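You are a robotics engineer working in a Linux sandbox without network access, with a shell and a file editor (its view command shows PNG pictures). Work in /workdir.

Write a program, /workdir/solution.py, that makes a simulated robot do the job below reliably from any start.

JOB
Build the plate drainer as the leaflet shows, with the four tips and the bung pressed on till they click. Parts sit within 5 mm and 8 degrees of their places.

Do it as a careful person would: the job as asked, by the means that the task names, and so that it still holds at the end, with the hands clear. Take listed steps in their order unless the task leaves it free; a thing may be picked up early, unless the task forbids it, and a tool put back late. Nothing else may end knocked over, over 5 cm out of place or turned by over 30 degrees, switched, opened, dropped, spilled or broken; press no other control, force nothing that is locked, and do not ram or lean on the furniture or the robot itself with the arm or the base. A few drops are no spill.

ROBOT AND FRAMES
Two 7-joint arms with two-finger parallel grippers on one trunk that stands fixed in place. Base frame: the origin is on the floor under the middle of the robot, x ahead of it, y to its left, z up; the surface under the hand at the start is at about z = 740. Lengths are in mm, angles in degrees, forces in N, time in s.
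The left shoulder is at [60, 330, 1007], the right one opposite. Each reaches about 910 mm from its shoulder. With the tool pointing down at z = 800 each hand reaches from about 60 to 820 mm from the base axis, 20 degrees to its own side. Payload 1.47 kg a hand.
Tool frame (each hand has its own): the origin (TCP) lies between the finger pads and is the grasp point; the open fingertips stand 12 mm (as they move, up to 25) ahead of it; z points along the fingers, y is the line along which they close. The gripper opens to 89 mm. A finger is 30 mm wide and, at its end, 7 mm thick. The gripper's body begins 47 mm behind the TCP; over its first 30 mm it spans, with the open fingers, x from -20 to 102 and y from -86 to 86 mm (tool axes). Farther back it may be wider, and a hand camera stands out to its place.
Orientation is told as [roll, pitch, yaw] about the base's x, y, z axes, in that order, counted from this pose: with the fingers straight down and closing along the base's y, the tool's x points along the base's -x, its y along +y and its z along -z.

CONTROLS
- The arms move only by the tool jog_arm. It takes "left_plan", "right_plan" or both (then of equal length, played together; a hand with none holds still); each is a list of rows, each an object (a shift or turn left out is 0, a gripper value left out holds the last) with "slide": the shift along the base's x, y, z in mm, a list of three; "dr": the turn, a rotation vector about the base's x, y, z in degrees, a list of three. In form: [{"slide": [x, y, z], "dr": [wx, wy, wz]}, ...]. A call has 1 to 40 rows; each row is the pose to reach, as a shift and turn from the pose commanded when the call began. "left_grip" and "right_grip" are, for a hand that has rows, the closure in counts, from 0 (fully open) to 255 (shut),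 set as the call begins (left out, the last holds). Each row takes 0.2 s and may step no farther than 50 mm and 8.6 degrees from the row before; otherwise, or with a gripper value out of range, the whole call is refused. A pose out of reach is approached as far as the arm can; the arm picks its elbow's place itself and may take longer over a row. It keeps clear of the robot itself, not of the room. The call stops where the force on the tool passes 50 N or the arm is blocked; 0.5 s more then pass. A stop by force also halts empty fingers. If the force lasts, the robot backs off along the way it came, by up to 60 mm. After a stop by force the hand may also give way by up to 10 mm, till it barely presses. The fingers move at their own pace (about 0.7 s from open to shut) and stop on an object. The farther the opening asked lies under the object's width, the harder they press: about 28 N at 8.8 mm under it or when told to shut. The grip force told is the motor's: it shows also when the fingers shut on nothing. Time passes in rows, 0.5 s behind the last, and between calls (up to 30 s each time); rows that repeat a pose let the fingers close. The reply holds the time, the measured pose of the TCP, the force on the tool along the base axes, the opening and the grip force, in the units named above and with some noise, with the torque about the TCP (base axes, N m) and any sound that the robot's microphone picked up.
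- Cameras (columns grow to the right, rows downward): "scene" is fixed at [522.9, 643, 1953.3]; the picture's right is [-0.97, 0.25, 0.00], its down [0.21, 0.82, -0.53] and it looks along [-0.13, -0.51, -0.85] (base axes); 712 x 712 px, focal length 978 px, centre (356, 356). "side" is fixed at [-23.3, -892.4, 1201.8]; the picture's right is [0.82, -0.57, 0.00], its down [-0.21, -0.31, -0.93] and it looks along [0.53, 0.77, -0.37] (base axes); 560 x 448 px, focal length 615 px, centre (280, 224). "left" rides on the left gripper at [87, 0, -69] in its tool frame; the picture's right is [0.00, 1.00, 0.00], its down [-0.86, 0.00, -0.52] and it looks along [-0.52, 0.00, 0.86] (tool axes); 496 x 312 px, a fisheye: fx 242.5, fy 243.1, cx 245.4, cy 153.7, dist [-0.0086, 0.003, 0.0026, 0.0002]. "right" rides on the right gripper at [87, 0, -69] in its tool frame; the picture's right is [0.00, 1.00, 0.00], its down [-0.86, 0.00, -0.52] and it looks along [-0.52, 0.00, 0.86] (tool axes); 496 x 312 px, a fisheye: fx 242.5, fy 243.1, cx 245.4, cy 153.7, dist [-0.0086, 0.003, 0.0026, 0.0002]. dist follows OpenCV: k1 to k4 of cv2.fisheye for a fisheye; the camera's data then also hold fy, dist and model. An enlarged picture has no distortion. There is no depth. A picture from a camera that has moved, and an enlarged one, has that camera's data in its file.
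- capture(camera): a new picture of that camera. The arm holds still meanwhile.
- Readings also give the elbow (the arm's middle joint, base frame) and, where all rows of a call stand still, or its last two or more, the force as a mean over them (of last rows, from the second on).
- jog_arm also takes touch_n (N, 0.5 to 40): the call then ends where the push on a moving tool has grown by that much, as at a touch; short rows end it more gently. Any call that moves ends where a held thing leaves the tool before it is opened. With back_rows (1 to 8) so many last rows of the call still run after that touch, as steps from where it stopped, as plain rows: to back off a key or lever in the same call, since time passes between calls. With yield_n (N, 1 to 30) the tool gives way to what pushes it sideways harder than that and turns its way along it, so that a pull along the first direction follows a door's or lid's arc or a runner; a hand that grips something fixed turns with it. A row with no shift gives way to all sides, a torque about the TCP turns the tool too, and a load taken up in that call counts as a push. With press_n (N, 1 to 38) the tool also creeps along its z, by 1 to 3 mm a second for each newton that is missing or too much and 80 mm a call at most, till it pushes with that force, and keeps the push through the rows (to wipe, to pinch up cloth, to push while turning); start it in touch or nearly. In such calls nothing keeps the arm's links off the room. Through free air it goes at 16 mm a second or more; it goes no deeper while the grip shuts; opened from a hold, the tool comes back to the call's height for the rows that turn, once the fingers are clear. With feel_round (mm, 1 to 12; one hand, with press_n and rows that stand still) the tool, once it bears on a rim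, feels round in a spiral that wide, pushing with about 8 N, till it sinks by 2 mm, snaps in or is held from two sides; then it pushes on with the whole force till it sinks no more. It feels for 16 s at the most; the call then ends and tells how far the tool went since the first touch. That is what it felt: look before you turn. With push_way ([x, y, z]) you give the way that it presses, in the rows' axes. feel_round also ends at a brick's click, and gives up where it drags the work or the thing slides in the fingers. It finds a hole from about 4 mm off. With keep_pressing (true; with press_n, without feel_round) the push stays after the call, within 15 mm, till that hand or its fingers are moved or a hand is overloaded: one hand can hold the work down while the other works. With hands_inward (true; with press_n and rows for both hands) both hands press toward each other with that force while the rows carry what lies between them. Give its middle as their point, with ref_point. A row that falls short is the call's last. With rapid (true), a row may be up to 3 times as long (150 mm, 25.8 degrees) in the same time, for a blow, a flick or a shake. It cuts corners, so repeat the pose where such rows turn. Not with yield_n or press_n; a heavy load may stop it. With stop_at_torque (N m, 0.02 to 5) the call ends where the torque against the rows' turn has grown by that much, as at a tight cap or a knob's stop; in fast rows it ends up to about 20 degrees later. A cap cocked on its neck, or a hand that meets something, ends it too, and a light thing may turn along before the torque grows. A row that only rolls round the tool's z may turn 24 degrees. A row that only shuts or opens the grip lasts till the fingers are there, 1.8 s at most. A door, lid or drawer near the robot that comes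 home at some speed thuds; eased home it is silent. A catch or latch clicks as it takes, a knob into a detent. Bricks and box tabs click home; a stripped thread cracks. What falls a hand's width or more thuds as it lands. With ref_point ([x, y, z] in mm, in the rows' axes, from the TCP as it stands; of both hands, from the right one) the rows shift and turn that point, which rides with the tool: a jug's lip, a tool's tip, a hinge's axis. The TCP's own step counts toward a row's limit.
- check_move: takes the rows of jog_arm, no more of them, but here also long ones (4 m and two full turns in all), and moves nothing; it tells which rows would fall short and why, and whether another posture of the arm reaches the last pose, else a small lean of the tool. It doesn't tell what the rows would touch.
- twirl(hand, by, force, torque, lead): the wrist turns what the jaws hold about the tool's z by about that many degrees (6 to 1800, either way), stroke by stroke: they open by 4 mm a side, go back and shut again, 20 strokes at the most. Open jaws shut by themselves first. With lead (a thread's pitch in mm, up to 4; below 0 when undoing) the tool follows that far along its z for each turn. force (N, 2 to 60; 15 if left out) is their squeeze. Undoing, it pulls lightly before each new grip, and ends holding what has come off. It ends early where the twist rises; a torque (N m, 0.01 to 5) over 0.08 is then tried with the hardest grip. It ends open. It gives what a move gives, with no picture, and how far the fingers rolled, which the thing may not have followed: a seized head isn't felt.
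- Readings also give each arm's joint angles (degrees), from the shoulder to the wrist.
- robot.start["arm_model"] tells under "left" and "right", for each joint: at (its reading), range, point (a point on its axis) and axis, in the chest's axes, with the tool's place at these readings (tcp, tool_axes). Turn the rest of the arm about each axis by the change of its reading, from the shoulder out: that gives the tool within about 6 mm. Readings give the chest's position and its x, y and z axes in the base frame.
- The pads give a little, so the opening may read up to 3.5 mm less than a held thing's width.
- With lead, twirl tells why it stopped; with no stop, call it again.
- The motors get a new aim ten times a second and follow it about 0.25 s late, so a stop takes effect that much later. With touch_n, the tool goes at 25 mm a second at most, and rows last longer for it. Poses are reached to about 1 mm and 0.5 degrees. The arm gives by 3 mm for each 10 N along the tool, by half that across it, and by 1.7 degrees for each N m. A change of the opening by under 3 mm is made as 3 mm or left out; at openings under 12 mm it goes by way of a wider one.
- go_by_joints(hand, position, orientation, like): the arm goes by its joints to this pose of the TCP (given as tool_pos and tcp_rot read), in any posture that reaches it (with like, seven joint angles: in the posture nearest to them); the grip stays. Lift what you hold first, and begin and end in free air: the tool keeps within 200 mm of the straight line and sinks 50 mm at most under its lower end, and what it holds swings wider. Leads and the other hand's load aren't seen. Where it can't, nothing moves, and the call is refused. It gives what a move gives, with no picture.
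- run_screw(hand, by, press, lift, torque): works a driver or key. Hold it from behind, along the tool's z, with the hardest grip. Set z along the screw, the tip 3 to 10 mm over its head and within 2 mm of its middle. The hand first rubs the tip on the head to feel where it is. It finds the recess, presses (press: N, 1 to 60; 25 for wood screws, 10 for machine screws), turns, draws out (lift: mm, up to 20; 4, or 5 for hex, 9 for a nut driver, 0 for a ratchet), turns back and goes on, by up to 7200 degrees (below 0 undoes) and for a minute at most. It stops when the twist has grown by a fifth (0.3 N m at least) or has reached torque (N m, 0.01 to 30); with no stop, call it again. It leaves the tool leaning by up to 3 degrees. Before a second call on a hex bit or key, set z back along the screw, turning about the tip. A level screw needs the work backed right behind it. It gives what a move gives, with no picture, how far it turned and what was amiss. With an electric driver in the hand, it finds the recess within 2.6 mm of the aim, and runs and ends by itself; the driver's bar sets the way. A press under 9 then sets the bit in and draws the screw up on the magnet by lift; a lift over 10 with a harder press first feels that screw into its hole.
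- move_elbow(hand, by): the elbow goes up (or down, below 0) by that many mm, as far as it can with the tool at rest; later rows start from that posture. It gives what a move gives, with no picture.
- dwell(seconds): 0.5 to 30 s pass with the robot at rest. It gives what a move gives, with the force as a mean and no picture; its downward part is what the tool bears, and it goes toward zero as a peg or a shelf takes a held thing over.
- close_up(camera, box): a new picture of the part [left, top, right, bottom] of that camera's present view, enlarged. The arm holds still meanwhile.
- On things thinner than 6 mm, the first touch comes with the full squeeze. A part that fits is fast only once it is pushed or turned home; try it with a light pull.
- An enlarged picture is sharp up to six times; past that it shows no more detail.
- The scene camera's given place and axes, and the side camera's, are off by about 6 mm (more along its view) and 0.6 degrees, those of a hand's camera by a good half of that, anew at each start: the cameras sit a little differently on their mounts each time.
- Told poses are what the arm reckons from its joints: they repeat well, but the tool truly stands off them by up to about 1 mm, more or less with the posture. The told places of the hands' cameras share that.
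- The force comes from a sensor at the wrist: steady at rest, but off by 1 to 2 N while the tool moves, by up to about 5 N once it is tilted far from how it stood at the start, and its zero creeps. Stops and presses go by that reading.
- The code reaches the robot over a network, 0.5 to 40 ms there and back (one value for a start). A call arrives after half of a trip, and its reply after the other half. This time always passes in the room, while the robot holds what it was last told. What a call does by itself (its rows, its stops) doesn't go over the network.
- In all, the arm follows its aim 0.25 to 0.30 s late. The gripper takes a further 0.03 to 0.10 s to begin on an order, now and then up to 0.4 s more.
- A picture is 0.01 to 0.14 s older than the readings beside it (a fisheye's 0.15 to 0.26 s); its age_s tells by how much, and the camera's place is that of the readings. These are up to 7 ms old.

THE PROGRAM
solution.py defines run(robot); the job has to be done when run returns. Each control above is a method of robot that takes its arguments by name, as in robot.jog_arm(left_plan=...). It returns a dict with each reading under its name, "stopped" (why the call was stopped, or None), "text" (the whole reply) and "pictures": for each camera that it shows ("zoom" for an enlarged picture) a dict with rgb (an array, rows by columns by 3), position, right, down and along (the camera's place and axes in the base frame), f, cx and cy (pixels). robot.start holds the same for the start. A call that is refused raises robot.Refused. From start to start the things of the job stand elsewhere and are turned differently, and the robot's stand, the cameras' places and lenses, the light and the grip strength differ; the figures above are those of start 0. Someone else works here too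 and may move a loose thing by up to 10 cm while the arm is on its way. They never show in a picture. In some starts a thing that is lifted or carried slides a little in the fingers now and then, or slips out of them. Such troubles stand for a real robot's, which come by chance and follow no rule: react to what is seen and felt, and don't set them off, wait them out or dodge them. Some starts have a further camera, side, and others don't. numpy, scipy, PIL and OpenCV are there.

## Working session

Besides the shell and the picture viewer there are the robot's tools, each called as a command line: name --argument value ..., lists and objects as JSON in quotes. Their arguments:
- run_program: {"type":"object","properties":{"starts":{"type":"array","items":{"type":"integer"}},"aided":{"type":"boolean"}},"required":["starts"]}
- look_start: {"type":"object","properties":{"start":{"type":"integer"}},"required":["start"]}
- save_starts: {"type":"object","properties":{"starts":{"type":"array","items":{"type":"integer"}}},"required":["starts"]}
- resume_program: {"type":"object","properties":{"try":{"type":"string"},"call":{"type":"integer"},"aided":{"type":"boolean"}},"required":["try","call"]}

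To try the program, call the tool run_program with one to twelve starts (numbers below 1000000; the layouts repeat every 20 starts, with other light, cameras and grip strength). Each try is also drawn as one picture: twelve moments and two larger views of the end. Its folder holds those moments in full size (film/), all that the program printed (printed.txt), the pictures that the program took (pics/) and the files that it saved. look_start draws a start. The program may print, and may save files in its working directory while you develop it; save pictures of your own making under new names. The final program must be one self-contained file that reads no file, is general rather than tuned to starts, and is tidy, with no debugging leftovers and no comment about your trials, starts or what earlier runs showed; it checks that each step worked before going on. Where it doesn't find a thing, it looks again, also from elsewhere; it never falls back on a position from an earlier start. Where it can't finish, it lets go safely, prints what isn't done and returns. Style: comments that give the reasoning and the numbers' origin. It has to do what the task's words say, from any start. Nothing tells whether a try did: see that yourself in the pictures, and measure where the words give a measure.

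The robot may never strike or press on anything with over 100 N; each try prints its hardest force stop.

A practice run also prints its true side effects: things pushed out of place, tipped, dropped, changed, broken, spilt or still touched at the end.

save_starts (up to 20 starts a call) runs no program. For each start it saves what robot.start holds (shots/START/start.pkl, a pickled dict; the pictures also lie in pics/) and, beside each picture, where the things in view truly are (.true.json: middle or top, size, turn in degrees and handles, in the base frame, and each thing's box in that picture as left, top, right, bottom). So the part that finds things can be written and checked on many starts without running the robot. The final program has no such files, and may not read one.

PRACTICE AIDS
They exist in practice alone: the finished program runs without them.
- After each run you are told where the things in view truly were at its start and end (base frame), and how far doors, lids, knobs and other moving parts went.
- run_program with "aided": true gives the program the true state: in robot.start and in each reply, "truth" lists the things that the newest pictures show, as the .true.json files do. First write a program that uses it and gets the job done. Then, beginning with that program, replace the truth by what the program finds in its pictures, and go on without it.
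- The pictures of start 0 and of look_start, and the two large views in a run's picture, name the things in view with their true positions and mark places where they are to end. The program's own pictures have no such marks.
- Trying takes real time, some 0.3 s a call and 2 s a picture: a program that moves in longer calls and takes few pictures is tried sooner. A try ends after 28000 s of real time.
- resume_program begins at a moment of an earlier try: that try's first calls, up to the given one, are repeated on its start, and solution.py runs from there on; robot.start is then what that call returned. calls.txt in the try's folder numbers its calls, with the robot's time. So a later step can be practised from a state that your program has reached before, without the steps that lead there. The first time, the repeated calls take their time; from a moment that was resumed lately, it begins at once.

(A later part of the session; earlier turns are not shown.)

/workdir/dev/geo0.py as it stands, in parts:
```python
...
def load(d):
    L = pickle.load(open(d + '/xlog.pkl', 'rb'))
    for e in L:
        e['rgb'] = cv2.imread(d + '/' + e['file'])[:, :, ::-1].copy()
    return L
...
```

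```bash
cd /workdir && cat dev/geo0.py dev/geo1.py dev/basem.py
```

```text
import numpy as np, cv2, pickle
from scipy.spatial.transform import Rotation as Rot
from scipy.optimize import least_squares
def load(d):
    L = pickle.load(open(d + '/xlog.pkl', 'rb'))
    for e in L:
        e['rgb'] = cv2.imread(d + '/' + e['file'])[:, :, ::-1].copy()
    return L
def cam(e, cal=None):
    A = np.array([e['right'], e['down'], e['along']], float); C = np.array(e['position'], float)
    if cal is not None:
        C = C + A.T @ cal[:3]; A = Rot.from_rotvec(cal[3:6], degrees=True).as_matrix() @ A
    return C, A
def proj(e, P, cal=None):
    C, A = cam(e, cal)
    q = (np.asarray(P, float) - C) @ A.T
    if 'dist' in e:
        r = np.hypot(q[..., 0], q[..., 1]); th = np.arctan2(r, q[..., 2]); k = e['dist']
        s = th * (1 + k[0]*th**2 + k[1]*th**4 + k[2]*th**6 + k[3]*th**8) / np.maximum(r, 1e-9)
        return np.stack([e['cx'] + e['f']*s*q[..., 0], e['cy'] + e['fy']*s*q[..., 1]], -1)
    return np.stack([e['cx'] + e['f']*q[..., 0]/q[..., 2], e['cy'] + e['f']*q[..., 1]/q[..., 2]], -1)
def ortho(e, o, ax, ay, ur, vr, res, cal=None):
    u, v = np.meshgrid(np.arange(ur[0], ur[1], res), np.arange(vr[1], vr[0], -res))
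    P = np.array(o) + u[..., None] * np.array(ax) + v[..., None] * np.array(ay)
    p = proj(e, P, cal).astype(np.float32) - 0.5
    return cv2.remap(e['rgb'], p[..., 0], p[..., 1], cv2.INTER_LINEAR)
def grid(im, ur, vr, res, step=10):
    im = np.ascontiguousarray(im)
    for u in np.arange(np.ceil(ur[0]/step)*step, ur[1], step):
        c = int(round((u - ur[0]) / res)); im[:, c] = (0.75*im[:, c] + 0.25*np.array([255,0,0])); 
        if u % (2*step) == 0: cv2.putText(im, '%d' % u, (c+1, 12), 0, 0.4, (255, 255, 0), 1)
    for v in np.arange(np.ceil(vr[0]/step)*step+step, vr[1], step):
        c = int(round((vr[1] - v) / res)); im[c] = (0.75*im[c] + 0.25*np.array([255,0,0]))
        if v % (2*step) == 0: cv2.putText(im, '%d' % v, (1, c-1), 0, 0.4, (255, 255, 0), 1)
    return im
"""Offline measuring tool: parametric wire models fitted to many pictures."""
from geo0 import *
from scipy.ndimage import map_coordinates
class Sh:
    def __init__(s): s.P=[]; s.T=[]; s.r=[]; s.g=[]; s.boxes=[]; s.cyls=[]
    def add(s,P,T,r=0.,g=''):
        P=np.asarray(P,float); s.P.append(P); s.T.append(np.broadcast_to(T,P.shape).astype(float)); s.r.append(np.broadcast_to(r,len(P)).astype(float)); s.g+= [g]*len(P)
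    def line(s,a,b,n,g='',r=0.):
        a=np.array(a,float);b=np.array(b,float);t=(np.arange(n)+.5)/n
        s.add(a+t[:,None]*(b-a),(b-a)/np.linalg.norm(b-a),r,g)
    def ring(s,c,r,n=24,g=''):
        t=(np.arange(n)+.5)/n*2*np.pi
        s.add(np.array(c)+r*np.c_[np.cos(t),np.sin(t),0*t],np.c_[-np.sin(t),np.cos(t),0*t],0.,g)
    def rod(s,c,r,z0,z1,n=6,g=''):
        for k in(1,-1): s.line([c[0],c[1],z0],[c[0],c[1],z1],n,g,k*r)
        s.cyls.append((c[0],c[1],r,z0,z1))
    def rect(s,x0,x1,y0,y1,z,nx,ny,g=''):
        s.line([x0,y0,z],[x1,y0,z],nx,g);s.line([x0,y1,z],[x1,y1,z],nx,g);s.line([x0,y0,z],[x0,y1,z],ny,g);s.line([x1,y0,z],[x1,y1,z],ny,g)
    def box(s,x0,x1,y0,y1,z0,z1): s.boxes.append((x0,x1,y0,y1,z0,z1))
    def done(s):
        s.P=np.vstack(s.P);s.T=np.vstack(s.T);s.r=np.concatenate(s.r);s.g=np.array(s.g);return s
    def pts(s,C):
        n=np.cross(s.T,C-s.P);n/=np.linalg.norm(n,axis=1)[:,None]+1e-9
        return s.P+s.r[:,None]*n
    def hidden(s,P,C,eps=.15):
        D=C-P;hid=np.zeros(len(P),bool);D=np.where(abs(D)<1e-9,1e-9,D)
        for b in s.boxes:
            lo=(np.array(b[0::2])+eps-P)/D;hi=(np.array(b[1::2])-eps-P)/D
            hid|=np.maximum(np.minimum(lo,hi).max(1),0)<np.minimum(np.maximum(lo,hi).min(1),1)
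        for x,y,r,z0,z1 in s.cyls:
            o=P[:,:2]-[x,y];a=(D[:,:2]**2).sum(1);b=(o*D[:,:2]).sum(1);q=b*b-a*((o*o).sum(1)-(r-eps)**2)
            w=np.sqrt(np.maximum(q,0));t0=(z0+eps-P[:,2])/D[:,2];t1=(z1-eps-P[:,2])/D[:,2]
            hid|=(q>0)&(np.maximum(np.maximum((-b-w)/a,np.minimum(t0,t1)),0)<np.minimum((-b+w)/a,np.maximum(t0,t1)))
        return hid
def prep(e):
    if 'im' not in e:
        f=cv2.GaussianBlur(e['rgb'].astype(np.float32),(0,0),.8)
        e['im']=np.dstack([f.mean(2),(f[...,0]-f[...,2])*.8,f[...,1]-(f[...,0]+f[...,2])/2])
    return e['im']
def match(e,p,n,L):
    im=prep(e);t=np.c_[-n[:,1],n[:,0]];d=np.arange(-L-1,L+1.01,.5)
    pr=0
    for k in(-1.2,0,1.2):
        q=(p[:,None]+d[None,:,None]*n[:,None]+k*t[:,None]-.5).astype(np.float32)
        pr=pr+cv2.remap(im,q[...,0],q[...,1],cv2.INTER_LINEAR,borderMode=cv2.BORDER_REPLICATE)/3
    g=np.linalg.norm(pr[:,2:]-pr[:,:-2],axis=2);d=d[1:-1]
    pk=(g[:,1:-1]>=g[:,:-2])&(g[:,1:-1]>g[:,2:])
    sc=np.where(pk,np.sqrt(g[:,1:-1])*np.exp(-.5*(d[1:-1]/(.7*L))**2),0)
    i=sc.argmax(1)+1;k=np.arange(len(p));a,b,c=g[k,i-1],g[k,i],g[k,i+1]
    off=d[i]+.5*np.clip(.5*(a-c)/np.minimum(a-2*b+c,-1e-6),-.5,.5)
    return off,np.where(sc.max(1)>0,b,0)
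def fit(views,build,x0,sig,cams,sched=(12,8,5,3,2,2),verbose=True,occl=None):
    """x0,sig: dicts; build(x)->(Sh,R,t); cams(x,e)->cal"""
    keys=[k for k in x0 if sig.get(k,0)>0];x=dict(x0)
    S=np.array([sig[k] for k in keys]);X0=np.array([x0[k] for k in keys]);X=X0.copy()
    def mk(X): return dict(x0,**dict(zip(keys,X)))
    for L in sched:
        x=mk(X);sh,R,t=build(x);M=[]
        for e in views:
            cal=cams(x,e);C,A=cam(e,cal);Cl=R.T@(C-t);Pl=sh.pts(Cl);P=Pl@R.T+t
            p=proj(e,P,cal);tt=proj(e,P+.1*sh.T@R.T,cal)-p;ln=np.linalg.norm(tt,axis=1);tt/=ln[:,None]+1e-9;n=np.c_[-tt[:,1],tt[:,0]]
            H,W=e['rgb'].shape[:2]
            ok=~sh.hidden(Pl,Cl)&(p>4).all(1)&(p[:,0]<W-4)&(p[:,1]<H-4)&((P-C)@A[2]>0)&(ln/.1*np.linalg.norm(P-C,axis=1)/e['f']>.25)
            if 'tool' in e:
                tp,tR=e['tool'];F=Sh();o=e['opening']/2
                for s_ in(1,-1):
                    F.box(-18,18,*sorted([s_*(o-3),s_*(o+10)]),-20,27 if o<40 else 16);F.box(-18,18,*sorted([s_*(o-3),s_*(o+45)]),-60,8)
                ok&=~F.hidden((P-tp)@tR,(C-tp)@tR)
            if occl is not None: ok&=~occl(x,P,C)
            i=np.flatnonzero(ok)
            if not len(i): M.append(None);continue
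            off,g=match(e,p[i],n[i],L);k=g>2.5;i=i[k]
            M.append((i,p[i]+off[k,None]*n[i],n[i],np.minimum(g[k]/10,1)))
        def res(X):
            x=mk(X);sh,R,t=build(x);out=[]
            for e,m in zip(views,M):
                if m is None: continue
                cal=cams(x,e);C,A=cam(e,cal);P=sh.pts(R.T@(C-t))[m[0]]@R.T+t
                out.append(((proj(e,P,cal)-m[1])*m[2]).sum(1))
            return np.concatenate(out)
        w0=np.concatenate([m[3] for m in M if m is not None])
        r=res(X);J=np.array([(res(X+1e-3*np.eye(len(X))[k])-r)/1e-3 for k in range(len(X))]).T
        dx=np.zeros(len(X))
        for it in range(8):
            rr=r+J@dx;w=w0/(1+(rr/max(L/4,.5))**2)/4
            Hh=J.T@(w[:,None]*J)+np.diag(1/S**2)
            dx=-np.linalg.solve(Hh,J.T@(w*r)+(X-X0)/S**2)
        X=X+dx
    x=mk(X);rr=r+J@dx;sd=dict(zip(keys,np.sqrt(np.diag(np.linalg.inv(Hh)))))
    if verbose:
        print('n',len(rr),'median |r| px %.2f'%np.median(abs(rr)))
        print(', '.join('%s=%.2f(%.2f)'%(k,x[k],sd[k]) for k in keys if not k.startswith('_')))
        G=np.concatenate([sh.g[m[0]] for m in M if m is not None])
        print({str(g):(int((G==g).sum()),round(float(np.median(abs(rr[G==g]))),2)) for g in np.unique(G)})
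    return x,M
def draw(e,sh,R,t,cal,sc=2):
    C,A=cam(e,cal);Cl=R.T@(C-t);Pl=sh.pts(Cl);p=proj(e,Pl@R.T+t,cal)[~sh.hidden(Pl,Cl)]
    im=cv2.resize(e['rgb'],None,fx=sc,fy=sc,interpolation=cv2.INTER_CUBIC)[:,:,::-1].copy()
    for q in p:
        if abs(q).max()<5000: cv2.circle(im,(int((q[0]*sc-.5)*16),int((q[1]*sc-.5)*16)),16,(0,0,255),-1,cv2.LINE_AA,4)
    return im
def Rz(a): return Rot.from_euler('z',a,degrees=True).as_matrix()
from geo1 import *
def base_build(x):
    s=Sh();a,b,h,w=x['a'],x['b'],x['h'],x['w']
    s.rect(-a,a,-b,b,h,60,40,'rim');s.rect(-a+w,a-w,-b+w,b-w,h,60,40,'rimin');s.rect(-a,a,-b,b,0,60,40,'foot')
    s.box(-a,a,-b,b,0,x['fl']);s.box(-a,-a+w,-b,b,0,h);s.box(a-w,a,-b,b,0,h);s.box(-a,a,-b,-b+w,0,h);s.box(-a,a,b-w,b,0,h)
    for k in range(4):
        c=(x['s%d'%k],x['sv']);s.ring([*c,x['sh']],x['sr'],24,'shole');s.rod(c,x['sR'],x['fl'],x['sh2']-.01,5,'srod');s.ring([*c,x['sh2']],x['sR'],24,'stop');s.ring([*c,x['fl']],x['sR'],24,'sfoot')
        s.cyls[-1]=(c[0],c[1],x['sR'],x['fl'],min(x['sh'],x['sh2'])-.01)
    c=(x['du'],x['dv']);s.ring([*c,x['dh']],x['dr'],24,'dhole');s.rod(c,x['dR'],x['fl'],min(x['dh'],x['dh2']),4,'drod');s.ring([*c,x['dh2']],x['dR'],24,'dtop');s.ring([*c,x['fl']],x['dR'],24,'dfoot')
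    for u in('pu0','pu1'):
        for v in('pv0','pv1'):
            c=(x[u],x[v]);s.rod(c,x['pr'],x['fl'],x['ph']-.8,6,'peg');s.ring([*c,x['ph']],x['pt'],16,'pegtop')
    u0,u1,v0,v1,kh,kw=[x[k] for k in('ku0','ku1','kv0','kv1','kh','kw')]
    s.rect(u0,u1,v0,v1,kh,16,24,'pin');s.rect(u0-kw,u1+kw,v0-kw,v1+kw,kh,16,24,'pout')
    s.box(u0-kw,u0,v0-kw,v1+kw,0,kh);s.box(u1,u1+kw,v0-kw,v1+kw,0,kh);s.box(u0,u1,v0-kw,v0,0,kh);s.box(u0,u1,v1,v1+kw,0,kh)
    return s.done(),Rz(x['yaw']),np.array([x['x'],x['y'],x['z']])
G=dict(a=160,b=106,h=16.3,w=4.5,fl=6,s0=-132.5,s1=-68.5,s2=-4.5,s3=59.5,sv=68,sh=28,sh2=28,sr=5.6,sR=9.5,du=124.2,dv=68,dh=17,dh2=17,dr=7.4,dR=13,pu0=-136,pu1=60,pv0=-82,pv1=2,pr=4,ph=23,pt=3.2,ku0=87.1,ku1=146,kv0=-85.7,kv1=13.1,kh=18.7,kw=2.1)
```

```bash
cd /workdir && cat tmp/t3.py tmp/t5.py tmp/t7.py
```

```text
import sys; sys.path.insert(0,'dev')
from geo1 import *
L=load('runs/004_start4')
cR=pickle.load(open('tmp/basefit.pkl','rb'));cL=pickle.load(open('tmp/basefitL.pkl','rb'))
CAL={'right':np.array([cR['c%d'%k] for k in range(6)]),'left':np.array([cL['c%d'%k] for k in range(6)])}
def cams(x,e): return CAL[e['hand']]+np.array([x.get('_%s_%d'%(e['tag'][-1],k),0) for k in range(6)])
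IM=[]
def do(tags,build,x0,free,sched=(25,18,12,8),sched2=(8,6,4,3,2,2),fixed=()):
    V=[e for e in L if e['tag'] in tags];print('=====',tags)
    sig={k:3 for k in x0 if k not in fixed}
    for v in range(3):
        for k in range(3): x0['_%d_%d'%(v,k)]=0;sig['_%d_%d'%(v,k)]=.25
    x,M=fit(V,build,x0,{k:5 for k in free},cams,sched,False)
    x,M=fit(V,build,x,sig,cams,sched2)
    for e in V[:2]: IM.append(draw(e,*build(x),cams(x,e),1))
    return x
def pose(x): return Rot.from_euler('xyz',[x.get('rx',0),x.get('ry',0),x['yaw']],degrees=True).as_matrix(),np.array([x['x'],x['y'],x.get('z',740.3)])
def rail(x):
    s=Sh();a,b,h=x['a'],x['b'],x['h'];s.rect(-a,a,-b,b,h,60,8,'top');s.box(-a,a,-b,b,0,h);s.rect(-a,a,-b,b,0,60,8,'foot')
    for u in(-1,1): s.ring([u*x['e'],0,h-x['ch']],x['R'],24,'big');s.ring([u*x['e'],0,h],x['R2'],24,'big2')
    for k in range(6): s.ring([(k-2.5)*x['p'],0,h-x['ch']],x['r'],24,'small');s.ring([(k-2.5)*x['p'],0,h],x['r2'],24,'small2')
    return (s.done(),*pose(x))
do(['railend0','railend1','railend2','rail0','rail1','rail2'],rail,dict(x=264,y=-120,yaw=-100,a=110,b=11,h=22,e=98,ch=.8,R=4.6,R2=5.4,p=30,r=3,r2=3.8),('x','y','yaw'))
def holder(x):
    s=Sh();a,b,h,w=x['a'],x['b'],x['h'],x['w'];s.rect(-a,a,-b,b,h,14,24,'top');s.rect(-a+w,a-w,-b+w,b-w,h,14,24,'in');s.rect(-a,a,-b,b,0,14,24,'foot')
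    for u in(-a,a):
        for v in(-b,b): s.line([u,v,0],[u,v,h],20,'up')
    s.box(-a,-a+w,-b,b,0,h);s.box(a-w,a,-b,b,0,h);s.box(-a,a,-b,-b+w,0,h);s.box(-a,a,b-w,b,0,h);s.box(-a,a,-b,b,0,3)
    return (s.done(),*pose(x))
xh=do(['holder0','holder1','holder2'],holder,dict(x=681,y=-219,yaw=106,a=28,b=48,h=88,w=3),('x','y','yaw'))
def div(x):
    s=Sh();a,b,h=x['a'],x['b'],x['h']
    s.rect(-a,a,-b,b,h,14,14,'top');s.box(-a,a,-b,b,0,h);s.rect(-a,a,-b,b,0,14,14,'foot')
    for c in(x['c0'],x['c1']):
        w,t,H=x['w'],x['t'],x['H'];s.rect(-w,w,c-t,c+t,H,14,2,'dtop');s.box(-w,w,c-t,c+t,4,H)
        for u in(-w,w):
            for v in(-t,t): s.line([u,c+v,h],[u,c+v,H],14,'up')
    return (s.done(),*pose(x))
do(['div0','div1','div2'],div,dict(x=379,y=-313,yaw=-83,a=32,b=30,h=22,c0=-18,c1=18,w=24,t=2,H=106),('x','y','yaw','a','b','h'))
def prong(x):
    s=Sh();a,b,h=x['a'],x['b'],x['h']
    s.rect(-a,a,-b,b,h,8,40,'top');s.box(-a,a,-b,b,0,h);s.rect(-a,a,-b,b,0,8,40,'foot')
    for k in range(4):
        c=(0,(k-1.5)*x['p']);s.rod(c,x['R'],h,x['sh']-x['ch'],14,'rod');s.rod(c,x['r'],x['sh'],x['H']-1,4,'spig');s.ring([*c,x['H']],x['rt'],16,'ptop');s.ring([*c,x['sh']-x['ch']],x['R'],16,'shoulder');s.ring([*c,h],x['hr'],16,'hole')
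    return (s.done(),*pose(x))
do(['prong1','ptop1','prong0','prong2','ptop0','ptop2'],prong,dict(x=472,y=-210,yaw=-87.5,a=16,b=88,h=22,p=44,R=5,r=3.5,sh=108,ch=.5,H=118,rt=2.5,hr=5.7),('x','y','yaw','a','b','h'))
def hoop(x):
    s=Sh();a,b,h=x['a'],x['b'],x['h']
    s.rect(-a,a,-b,b,h,40,24,'top');s.box(-a,a,-b,b,0,h);s.rect(-a,a,-b,b,0,40,24,'foot')
    for k in range(6):
        u=(k-2.5)*x['p'];R=x['R'];t=(np.arange(30)+.5)/30*np.pi
        for sg in(1,-1):
            s.ring([u,sg*R,h],x['hr'],12,'hole');s.rod((u,sg*R),x['r'],h,x['H']-R,8,'leg')
            s.add(np.c_[u+0*t,R*np.cos(t),x['H']-R+R*np.sin(t)],np.c_[0*t,-np.sin(t),np.cos(t)],sg*x['r'],'arch')
    return (s.done(),*pose(x))
do(['hoop0','hoopn1','hoopn0','hoop1','hoop2','hoopn2'],hoop,dict(x=474,y=284.5,yaw=-3,a=101,b=55,h=22,p=34,R=42,r=2.5,H=108.5,hr=3.2),('x','y','yaw','a','b','h'),(12,10,8,6),(5,4,3,2,2))
while len(IM)%4: IM.append(IM[0]*0)
cv2.imwrite('tmp/a.png',np.vstack([np.hstack(IM[k:k+4]) for k in range(0,len(IM),4)]))
import sys; sys.path.insert(0,'dev')
from basem import *
np.set_printoptions(suppress=True,precision=2,linewidth=150)
cal=pickle.load(open('tmp/cal5.pkl','rb'))
a=np.radians(31.15);A=np.array([[0,1,0],[-np.cos(a),0,-np.sin(a)],[-np.sin(a),0,np.cos(a)]]);t=np.array([86.65,0,-68.8])
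def fingers(x,op):
    s=Sh();k=round(op/10);o=op/2+x['do%d'%k];zt=x['zt%d'%k]
    for g in(1,-1):
        s.line([-10,g*o,zt-x['pa']],[10,g*o,zt-x['pa']],14,'padtip') if op>20 else 0
        s.line([-x['pw'],g*o,zt-30],[-x['pw'],g*o,zt-6],14,'padfar') if op>20 else 0
        s.line([x['w'],g*(o+x['th']),zt-(11 if op<50 else 14)],[x['w'],g*(o+x['th']),zt-5],10,'plate')
        s.line([x['w']-3,g*(o+2.6),zt-3],[x['w']-3,g*(o+x['th']-.8),zt-3],8,'tip',-g*x['rc'] if x['sgn'] else g*x['rc'])
        if op<50: s.line([x['rw'],g*(o+(9.5 if op<20 else 11.5)),zt-x['ra']],[x['rw'],g*(o+x['rt']-.8),zt-x['ra']],8,'ribtip')
        s.line([x['rw'],g*(o+x['rt']),zt-x['ra']-15],[x['rw'],g*(o+x['rt']),zt-x['ra']-1.5],10,'rib')
    s=s.done()
    m=s.g=='tip';s.r[m]=np.abs(s.r[m])*np.sign(s.T[m,1])*x['sg']
    return s
ALL=[]
for st in(1,8,11):
  L=load('runs/005_start%d'%st)
  for h in 'rl':
    for e in L:
        if e['tag'] in(h+'fingerL',h+'fingerR',h+'half',h+'shut'):
            e=dict(e,position=t,right=A[0],down=A[1],along=A[2],key='%d%s'%(st,h),cal=np.array([cal[st,h]['c%d'%k] for k in range(6)]));e.pop('tool');ALL.append(e)
x=dict(do0=0,do4=0,do9=0.3,zt9=13,zt4=25,zt0=25.5,pa=1,pw=14,w=15.5,th=7,rc=3,rw=6,rt=14,ra=7.5,sgn=0,sg=1)
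s=fingers(x,0);m=s.g=='tip'
if s.pts(t)[m][0,2]<s.P[m][0,2]: x['sg']=-1
keys=[k for k in x if k[:2]!='sg'];K=sorted({e['key'] for e in ALL})
X0=np.r_[[x[k] for k in keys],np.zeros(6*len(K))];S=np.r_[np.ones(len(keys))*2,np.tile([.3,.3,.3,.04,.04,.04],len(K))];X=X0.copy()
S[keys.index('rc')]=.01
def un(X): return dict(x,**dict(zip(keys,X))),{k:X[len(keys)+6*i:len(keys)+6*i+6] for i,k in enumerate(K)}
def pr(X,e):
    y,c=un(X);cl=e['cal']+c[e['key']];s=fingers(y,e['opening']);P=s.pts(cam(e,cl)[0]);p=proj(e,P,cl);tt=proj(e,P+.1*s.T,cl)-p;tt/=np.linalg.norm(tt,axis=1)[:,None];return p,np.c_[-tt[:,1],tt[:,0]],s,cl
for Lr in(14,10,8,5,3,3):
    M=[]
    for e in ALL:
        p,n,s,_=pr(X,e);off,g=match(e,p,n,Lr);i=np.flatnonzero((g>8)&(p>3).all(1)&(p<493).all(1));M.append((i,(p+off[:,None]*n)[i],n[i],s.g[i]))
    res=lambda X:np.concatenate([((pr(X,e)[0][m[0]]-m[1])*m[2]).sum(1) for e,m in zip(ALL,M)])
    r=res(X);J=np.array([(res(X+1e-3*np.eye(len(X))[k])-r)/1e-3 for k in range(len(X))]).T;dx=0*X
    for it in range(8):
        rr=r+J@dx;w=1/(1+(rr/max(Lr/4,.5))**2)/2;dx=-np.linalg.solve(J.T@(w[:,None]*J)+np.diag(1/S**2),J.T@(w*r)+(X-X0)/S**2)
    X=X+dx
y,c=un(X);print({k:round(float(v),2) for k,v in y.items()});print(*c.items(),sep='\n')
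Gs=np.concatenate([m[3] for m in M]);print({str(g):round(float(np.median(abs(rr[Gs==g]))),2) for g in set(Gs)},[e['opening'] for e in ALL[:4]])
ims=[draw(e,fingers(y,e['opening']),np.eye(3),np.zeros(3),e['cal']+c[e['key']],.8) for e in ALL[:4]+ALL[12:16]]
cv2.imwrite('tmp/a.png',np.vstack([np.hstack(ims[:4]),np.hstack(ims[4:])]))
import sys; sys.path.insert(0,'dev')
from geo1 import *
L=load('runs/004_start4')
cR=pickle.load(open('tmp/basefit.pkl','rb'));cL=pickle.load(open('tmp/basefitL.pkl','rb'))
CAL={'right':np.array([cR['c%d'%k] for k in range(6)]),'left':np.array([cL['c%d'%k] for k in range(6)])}
def cams(x,e): return CAL[e['hand']]+np.array([x.get('_%s_%d'%(e['tag'][-1],k),0) for k in range(6)])
IM=[]
def do(tags,build,x0,free,sched=(25,18,12,8),sched2=(8,6,4,3,2,2),fixed=()):
    V=[e for e in L if e['tag'] in tags];print('=====',tags)
    sig={k:3 for k in x0 if k not in fixed}
    for v in range(3):
        for k in range(3): x0['_%d_%d'%(v,k)]=0;sig['_%d_%d'%(v,k)]=.25
    x,M=fit(V,build,x0,{k:5 for k in free},cams,sched,False)
    x,M=fit(V,build,x,sig,cams,sched2)
    for e in V[:2]: IM.append(draw(e,*build(x),cams(x,e),1))
    return x
def pose(x): return Rot.from_euler('xyz',[x.get('rx',0),x.get('ry',0),x['yaw']],degrees=True).as_matrix(),np.array([x['x'],x['y'],x.get('z',740.3)])

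def ray(e,px,z):
    C,A=cam(e,CAL[e['hand']]);d=A.T@np.array([(px[0]-e['cx'])/e['f'],(px[1]-e['cy'])/e['f'],1]);return C+d*(z-C[2])/d[2]
T={e['tag']:e for e in L}
b=ray(T['bung1'],(297,184),763);print(b)
def bung(x):
    s=Sh();s.ring([0,0,x['H']],x['Rt'],32,'top');s.rod((0,0),x['R'],x['h']+x['c'],x['H']-x['c'],6,'head');s.ring([0,0,x['h']+x['c']],x['R'],32,'under');s.rod((0,0),x['r'],1,x['h'],5,'stem');s.ring([0,0,1],x['r'],24,'foot');s.ring([0,0,x['H']-x['c']],x['R'],32,'top2')
    return (s.done(),*pose(x))
do(['bung1','bung0','bung2','rail0','rail1','prong1','div2','div1'],bung,dict(x=b[0],y=b[1],yaw=0,H=23,Rt=10.5,R=11,h=10,c=.7,r=7),('x','y'),(14,10,8),(10,8,6,4,3,2),fixed=('yaw',))
b=ray(T['tip0'],(216,309),758);print(b)
def tip(x):
    s=Sh();s.ring([0,0,x['H']],x['rt'],24,'top');s.rod((0,0),x['R'],x['c'],x['h'],8,'side');s.ring([0,0,x['h']],x['R'],32,'sh');s.ring([0,0,x['c']],x['R'],32,'foot')
    s.cyls.append((0,0,x['rt']+1,x['h'],x['H']-1))
    return (s.done(),*pose(x))
do(['tip0','tip1','tip2','hoop0','hoop1'],tip,dict(x=b[0],y=b[1],yaw=0,H=19,rt=4,R=8,h=16,c=.5),('x','y'),(14,10,8),(10,8,6,4,3,2),fixed=('yaw',))
print(ray(T['tip0'],(437,257),758))
R=Rz(106.09);ims=[]
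for k in range(3):
    e=T['holder%d'%k]
    im=ortho(e,[681.12,-220.43,740.3+86.5-4],R[:,1],-R[:,0],(-55,55),(-35,35),.17,CAL['right']);im=(255*(im/255.)**.6).astype(np.uint8);ims.append(grid(im,(-55,55),(-35,35),.17,5)[:,:,::-1])
a=np.hstack(IM);b=np.hstack(ims);a=cv2.resize(a,(b.shape[1],a.shape[0]*b.shape[1]//a.shape[1]))
cv2.imwrite('tmp/a.png',np.vstack([a,b]))
```

View /workdir/start0/pics/000_scene.png

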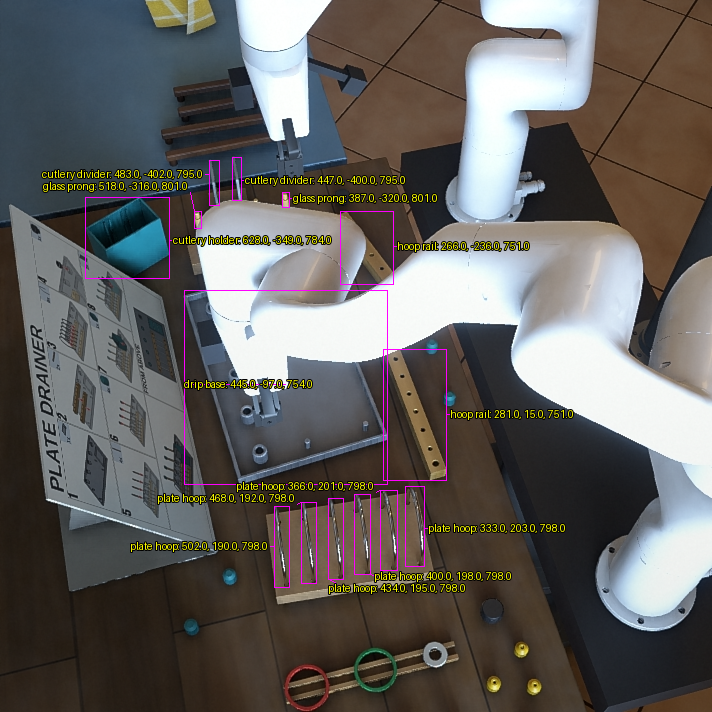

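```bash
cd /workdir && cat mont.py; ls runs/004_start4 runs/005_start1 runs/006_start4 | head -150; ls shots/0 shots/0/pics pics; python3 -c "
import pickle
s=pickle.load(open('shots/3/start.pkl','rb'))
print(list(s.keys()))
print(s['arm_model'])
"
```

```text
import sys,cv2,numpy as np
# usage: mont.py out cols scale files...
out,cols,sc=sys.argv[1],int(sys.argv[2]),float(sys.argv[3])
ims=[]
for f in sys.argv[4:]:
    im=cv2.imread(f)
    im=cv2.resize(im,None,fx=sc,fy=sc,interpolation=cv2.INTER_AREA if sc<1 else cv2.INTER_CUBIC)
    cv2.putText(im,f.split('/')[-1][:-4],(4,14),0,0.5,(0,255,255),1)
    ims.append(im)
h=max(i.shape[0] for i in ims);w=max(i.shape[1] for i in ims)
rows=(len(ims)+cols-1)//cols
M=np.zeros((rows*h,cols*w,3),np.uint8)
for k,i in enumerate(ims):
    M[k//cols*h:k//cols*h+i.shape[0],k%cols*w:k%cols*w+i.shape[1]]=i
cv2.imwrite(out,M)
runs/004_start4:
calls.txt
film
film.png
pics
printed.txt
solution.py
x001_Bv0.png
x002_base0.png
x003_base0.png
x004_base0.png
x005_base0.png
x006_Bv1.png
x007_base1.png
x008_base1.png
x009_base1.png
x010_base1.png
x011_Bv2.png
x012_base2.png
x013_base2.png
x014_base2.png
x015_base2.png
x016_Bv3.png
x017_base3.png
x018_base3.png
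x019_base3.png
x020_base3.png
x021_Bv4.png
x022_base4.png
x023_base4.png
x024_base4.png
x025_base4.png
x026_Bv5.png
x027_base5.png
x028_base5.png
x029_base5.png
x030_base5.png
x031_railv0.png
x032_rail0.png
x033_railend0.png
x034_bung0.png
x035_railv1.png
x036_rail1.png
x037_railend1.png
x038_bung1.png
x039_railv2.png
x040_rail2.png
x041_railend2.png
x042_bung2.png
x043_divv0.png
x044_div0.png
x045_divv1.png
x046_div1.png
x047_divv2.png
x048_div2.png
x049_prongv0.png
x050_prong0.png
x051_ptop0.png
x052_prongv1.png
x053_prong1.png
x054_ptop1.png
x055_prongv2.png
x056_prong2.png
x057_ptop2.png
x058_holderv0.png
x059_holder0.png
x060_holderv1.png
x061_holder1.png
x062_holderv2.png
x063_holder2.png
x064_hoopv0.png
x065_hoop0.png
x066_hoopn0.png
x067_hoopv1.png
x068_hoop1.png
x069_hoopn1.png
x070_hoopv2.png
x071_hoop2.png
x072_hoopn2.png
x073_tipv0.png
x074_tip0.png
x075_tipv1.png
x076_tip1.png
x077_tipv2.png
x078_tip2.png
x079_LBv0.png
x080_Lbase0.png
x081_Lbase0.png
x082_Lbase0.png
x083_Lbase0.png
x084_LBv1.png
x085_Lbase1.png
x086_Lbase1.png
x087_Lbase1.png
x088_Lbase1.png
x089_LBv2.png
x090_Lbase2.png
x091_Lbase2.png
x092_Lbase2.png
x093_Lbase2.png
x094_LBv3.png
x095_Lbase3.png
x096_Lbase3.png
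x097_Lbase3.png
x098_Lbase3.png
x099_grip0_0.png
x100_grip0_170.png
x101_grip0_255.png
x102_gripv0.png
x103_grip1_0.png
x104_grip1_170.png
x105_grip1_255.png
x106_gripv1.png
x107_scene.png
xlog.pkl

runs/005_start1:
base.pkl
calls.txt
film
film.png
pics
printed.txt
solution.py
x001_rbase0.png
x002_rbase0.png
x003_rbase1.png
x004_rbase1.png
x005_rbase2.png
x006_rbase2.png
x007_rbase3.png
x008_rbase3.png
x009_rfingerL.png
x010_rfingerR.png
x011_rhalf.png
x012_rshut.png
x013_lbase0.png
x014_lbase0.png
x015_lbase1.png
x016_lbase1.png
x017_lbase2.png
x018_lbase2.png
x019_lbase3.png
x020_lbase3.png
x021_lfingerL.png
x022_lfingerR.png
x023_lhalf.png
x024_lshut.png
xlog.pkl

pics:

shots/0:
pics
start.pkl

shots/0/pics:
000_left.json
000_left.png
000_left.true.json
000_right.json
000_right.png
000_right.true.json
000_scene.json
000_scene.png
000_scene.true.json
000_side.json
000_side.png
000_side.true.json
['stopped', 'text', 't', 'left_tool_pos', 'left_tcp_rot', 'left_ft_force', 'left_torque', 'left_opening', 'left_finger_force', 'left_joint angles', 'left_elbow', 'right_tool_pos', 'right_tcp_rot', 'right_ft_force', 'right_torque', 'right_opening', 'right_finger_force', 'right_joint angles', 'right_elbow', 'chest position', 'chest axes', 'pictures', 'arm_model']
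{'left': {'at': [55.38, -9.54, -25.7, 115.48, -4.25, 73.13, -148.64], 'range': [[-175.0, 175.0], [-116.0, 118.0], [-175.0, 175.0], [-3.0, 181.0], [-175.0, 175.0], [-95.0, 178.0], [-175.0, 175.0]], 'point': [[60.0, 330.0, 0.0], [60.0, 330.0, 0.0], [32.4, 370.0, 289.0], [77.7, 344.5, 296.8], [380.1, 167.8, 271.6], [380.1, 167.8, 271.6], [445.1, 128.3, 174.7]], 'axis': [[0.0, 0.0, -1.0], [0.823, 0.5681, 0.0], [0.0941, -0.1364, -0.9862], [0.4987, 0.8638, -0.0718], [-0.8183, 0.4965, 0.2895], [0.5185, 0.8551, -0.0009], [-0.0001, 0.0012, 1.0]], 'slides': [False, False, False, False, False, False, False], 'tcp': [445.1, 128.1, 24.9], 'tool_axes': [[-1.0, -0.0023, -0.0001], [-0.0023, 1.0, -0.0012], [0.0001, -0.0012, -1.0]]}, 'right': {'at': [76.63, -37.88, -44.41, 124.51, -25.56, 85.04, -138.7], 'range': [[-175.0, 175.0], [-116.0, 118.0], [-175.0, 175.0], [-3.0, 181.0], [-175.0, 175.0], [-95.0, 178.0], [-175.0, 175.0]], 'point': [[60.0, -330.0, 0.0], [60.0, -330.0, 0.0], [18.4, -505.0, 231.3], [61.0, -484.7, 254.3], [344.0, -280.8, 294.6], [344.0, -280.8, 294.6], [401.2, -230.7, 197.7]], 'axis': [[0.0, 0.0, 1.0], [-0.9729, 0.2313, 0.0], [-0.142, -0.5974, 0.7893], [-0.5673, 0.7026, 0.4297], [0.7489, 0.6571, -0.0857], [-0.6595, 0.7517, -0.0003], [0.0008, 0.0003, -1.0]], 'slides': [False, False, False, False, False, False, False], 'tcp': [401.4, -230.6, 47.9], 'tool_axes': [[-1.0, 0.0006, -0.0008], [0.0006, 1.0, 0.0003], [0.0008, 0.0003, -1.0]]}}
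```

View /workdir/tmp/scenes1.png

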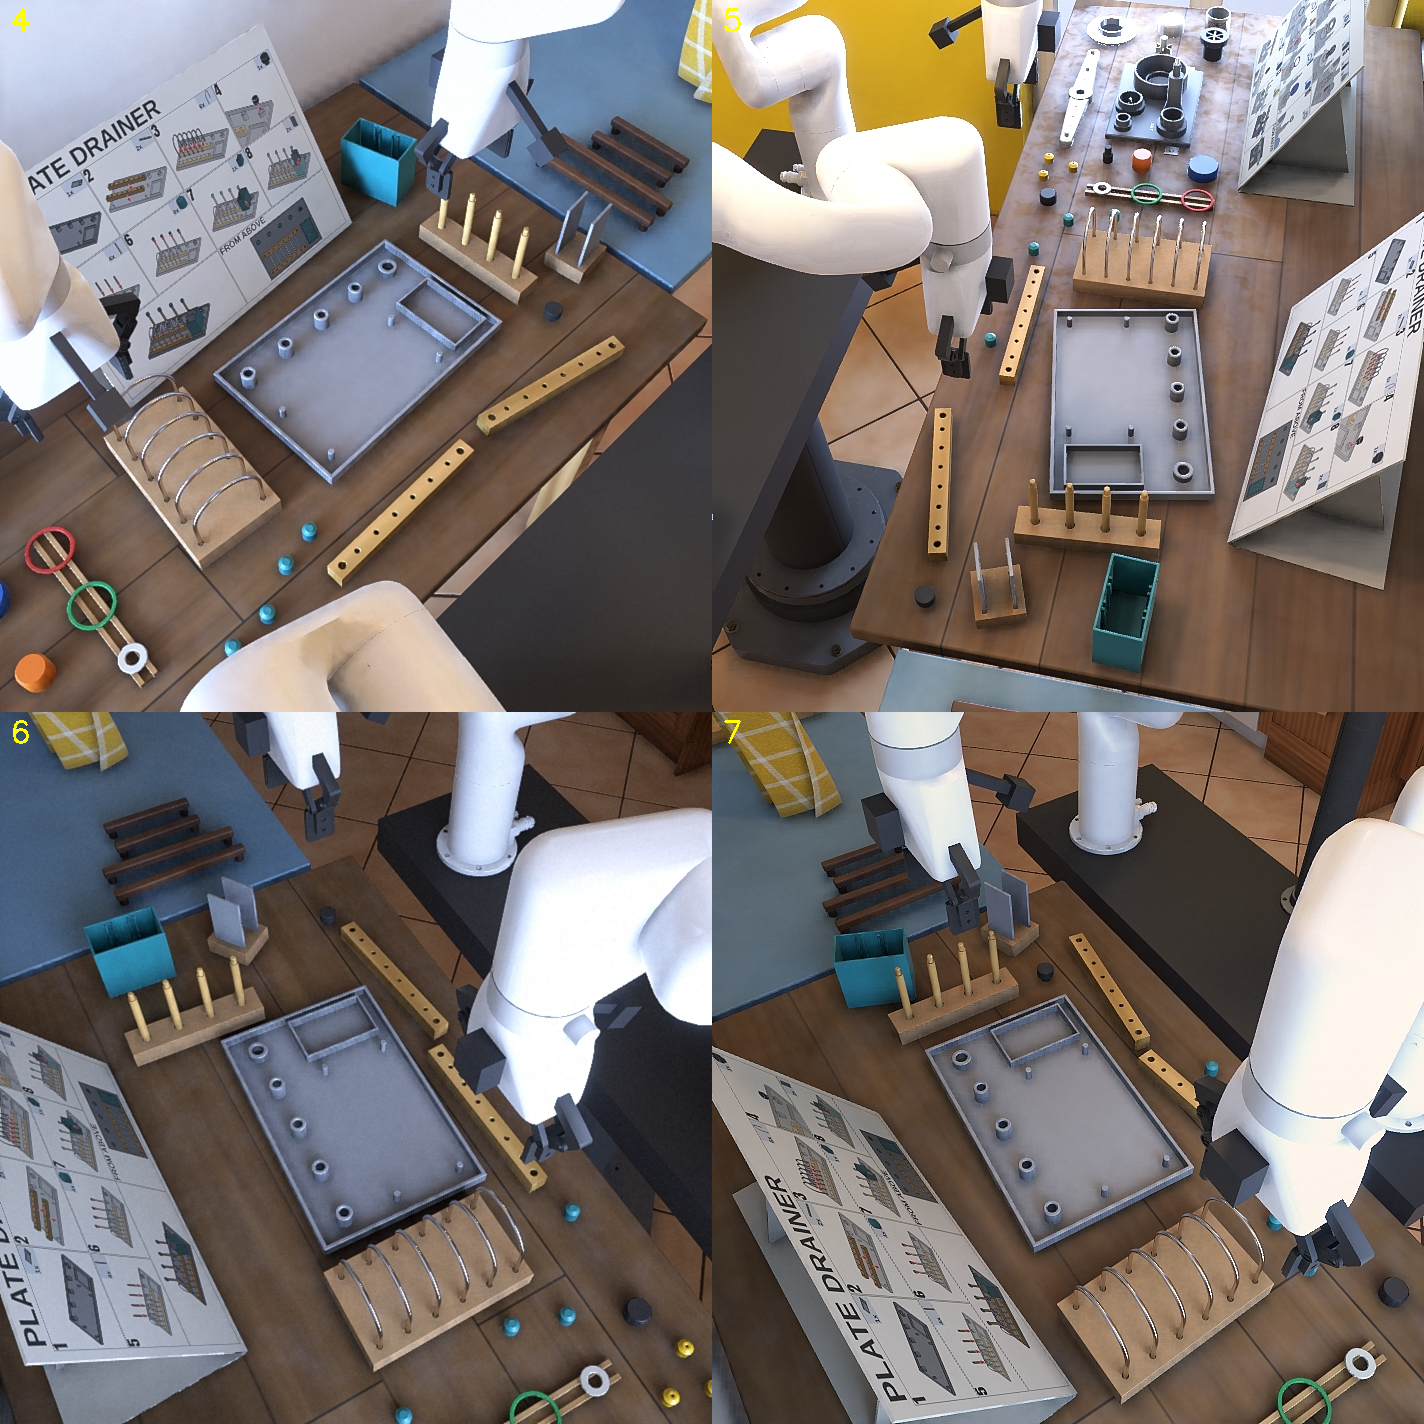

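```bash
cd /workdir && D=runs/004_start4 && python3 mont.py tmp/a.png 3 1 $D/x001_Bv0.png $D/x006_Bv1.png $D/x011_Bv2.png $D/x031_railv0.png $D/x043_divv0.png $D/x049_prongv0.png $D/x058_holderv0.png $D/x064_hoopv0.png $D/x073_tipv0.png shots/3/pics/000_left.png shots/3/pics/000_right.png shots/11/pics/000_left.png; ls runs/006_start4 | head -60; python3 mont.py tmp/b.png 4 0.8 $(ls runs/006_start4/x*.png | grep -E '_(rail|hoop|bung|prong|tip|div|bungin).png')
```

```text
calls.txt
film
film.png
log.txt
pics
printed.txt
solution.py
x001_rail.png
x002_rails.png
x003_rail.png
x004_rails.png
x005_hoopheld.png
x006_hoop.png
x007_hoops.png
x008_hoopheld.png
x009_hoop.png
x010_hoops.png
x011_hoopheld.png
x012_hoop.png
x013_hoops.png
x014_all.png
x015_bung.png
x016_bungs.png
x017_bungin.png
x018_prong.png
x019_prongs.png
x020_prong.png
x021_prongs.png
x022_tip.png
x023_tips.png
x024_all.png
x025_holder.png
x026_holders.png
x027_div.png
x028_divs.png
x029_div.png
x030_divs.png
x031_all.png
xlog.pkl
```

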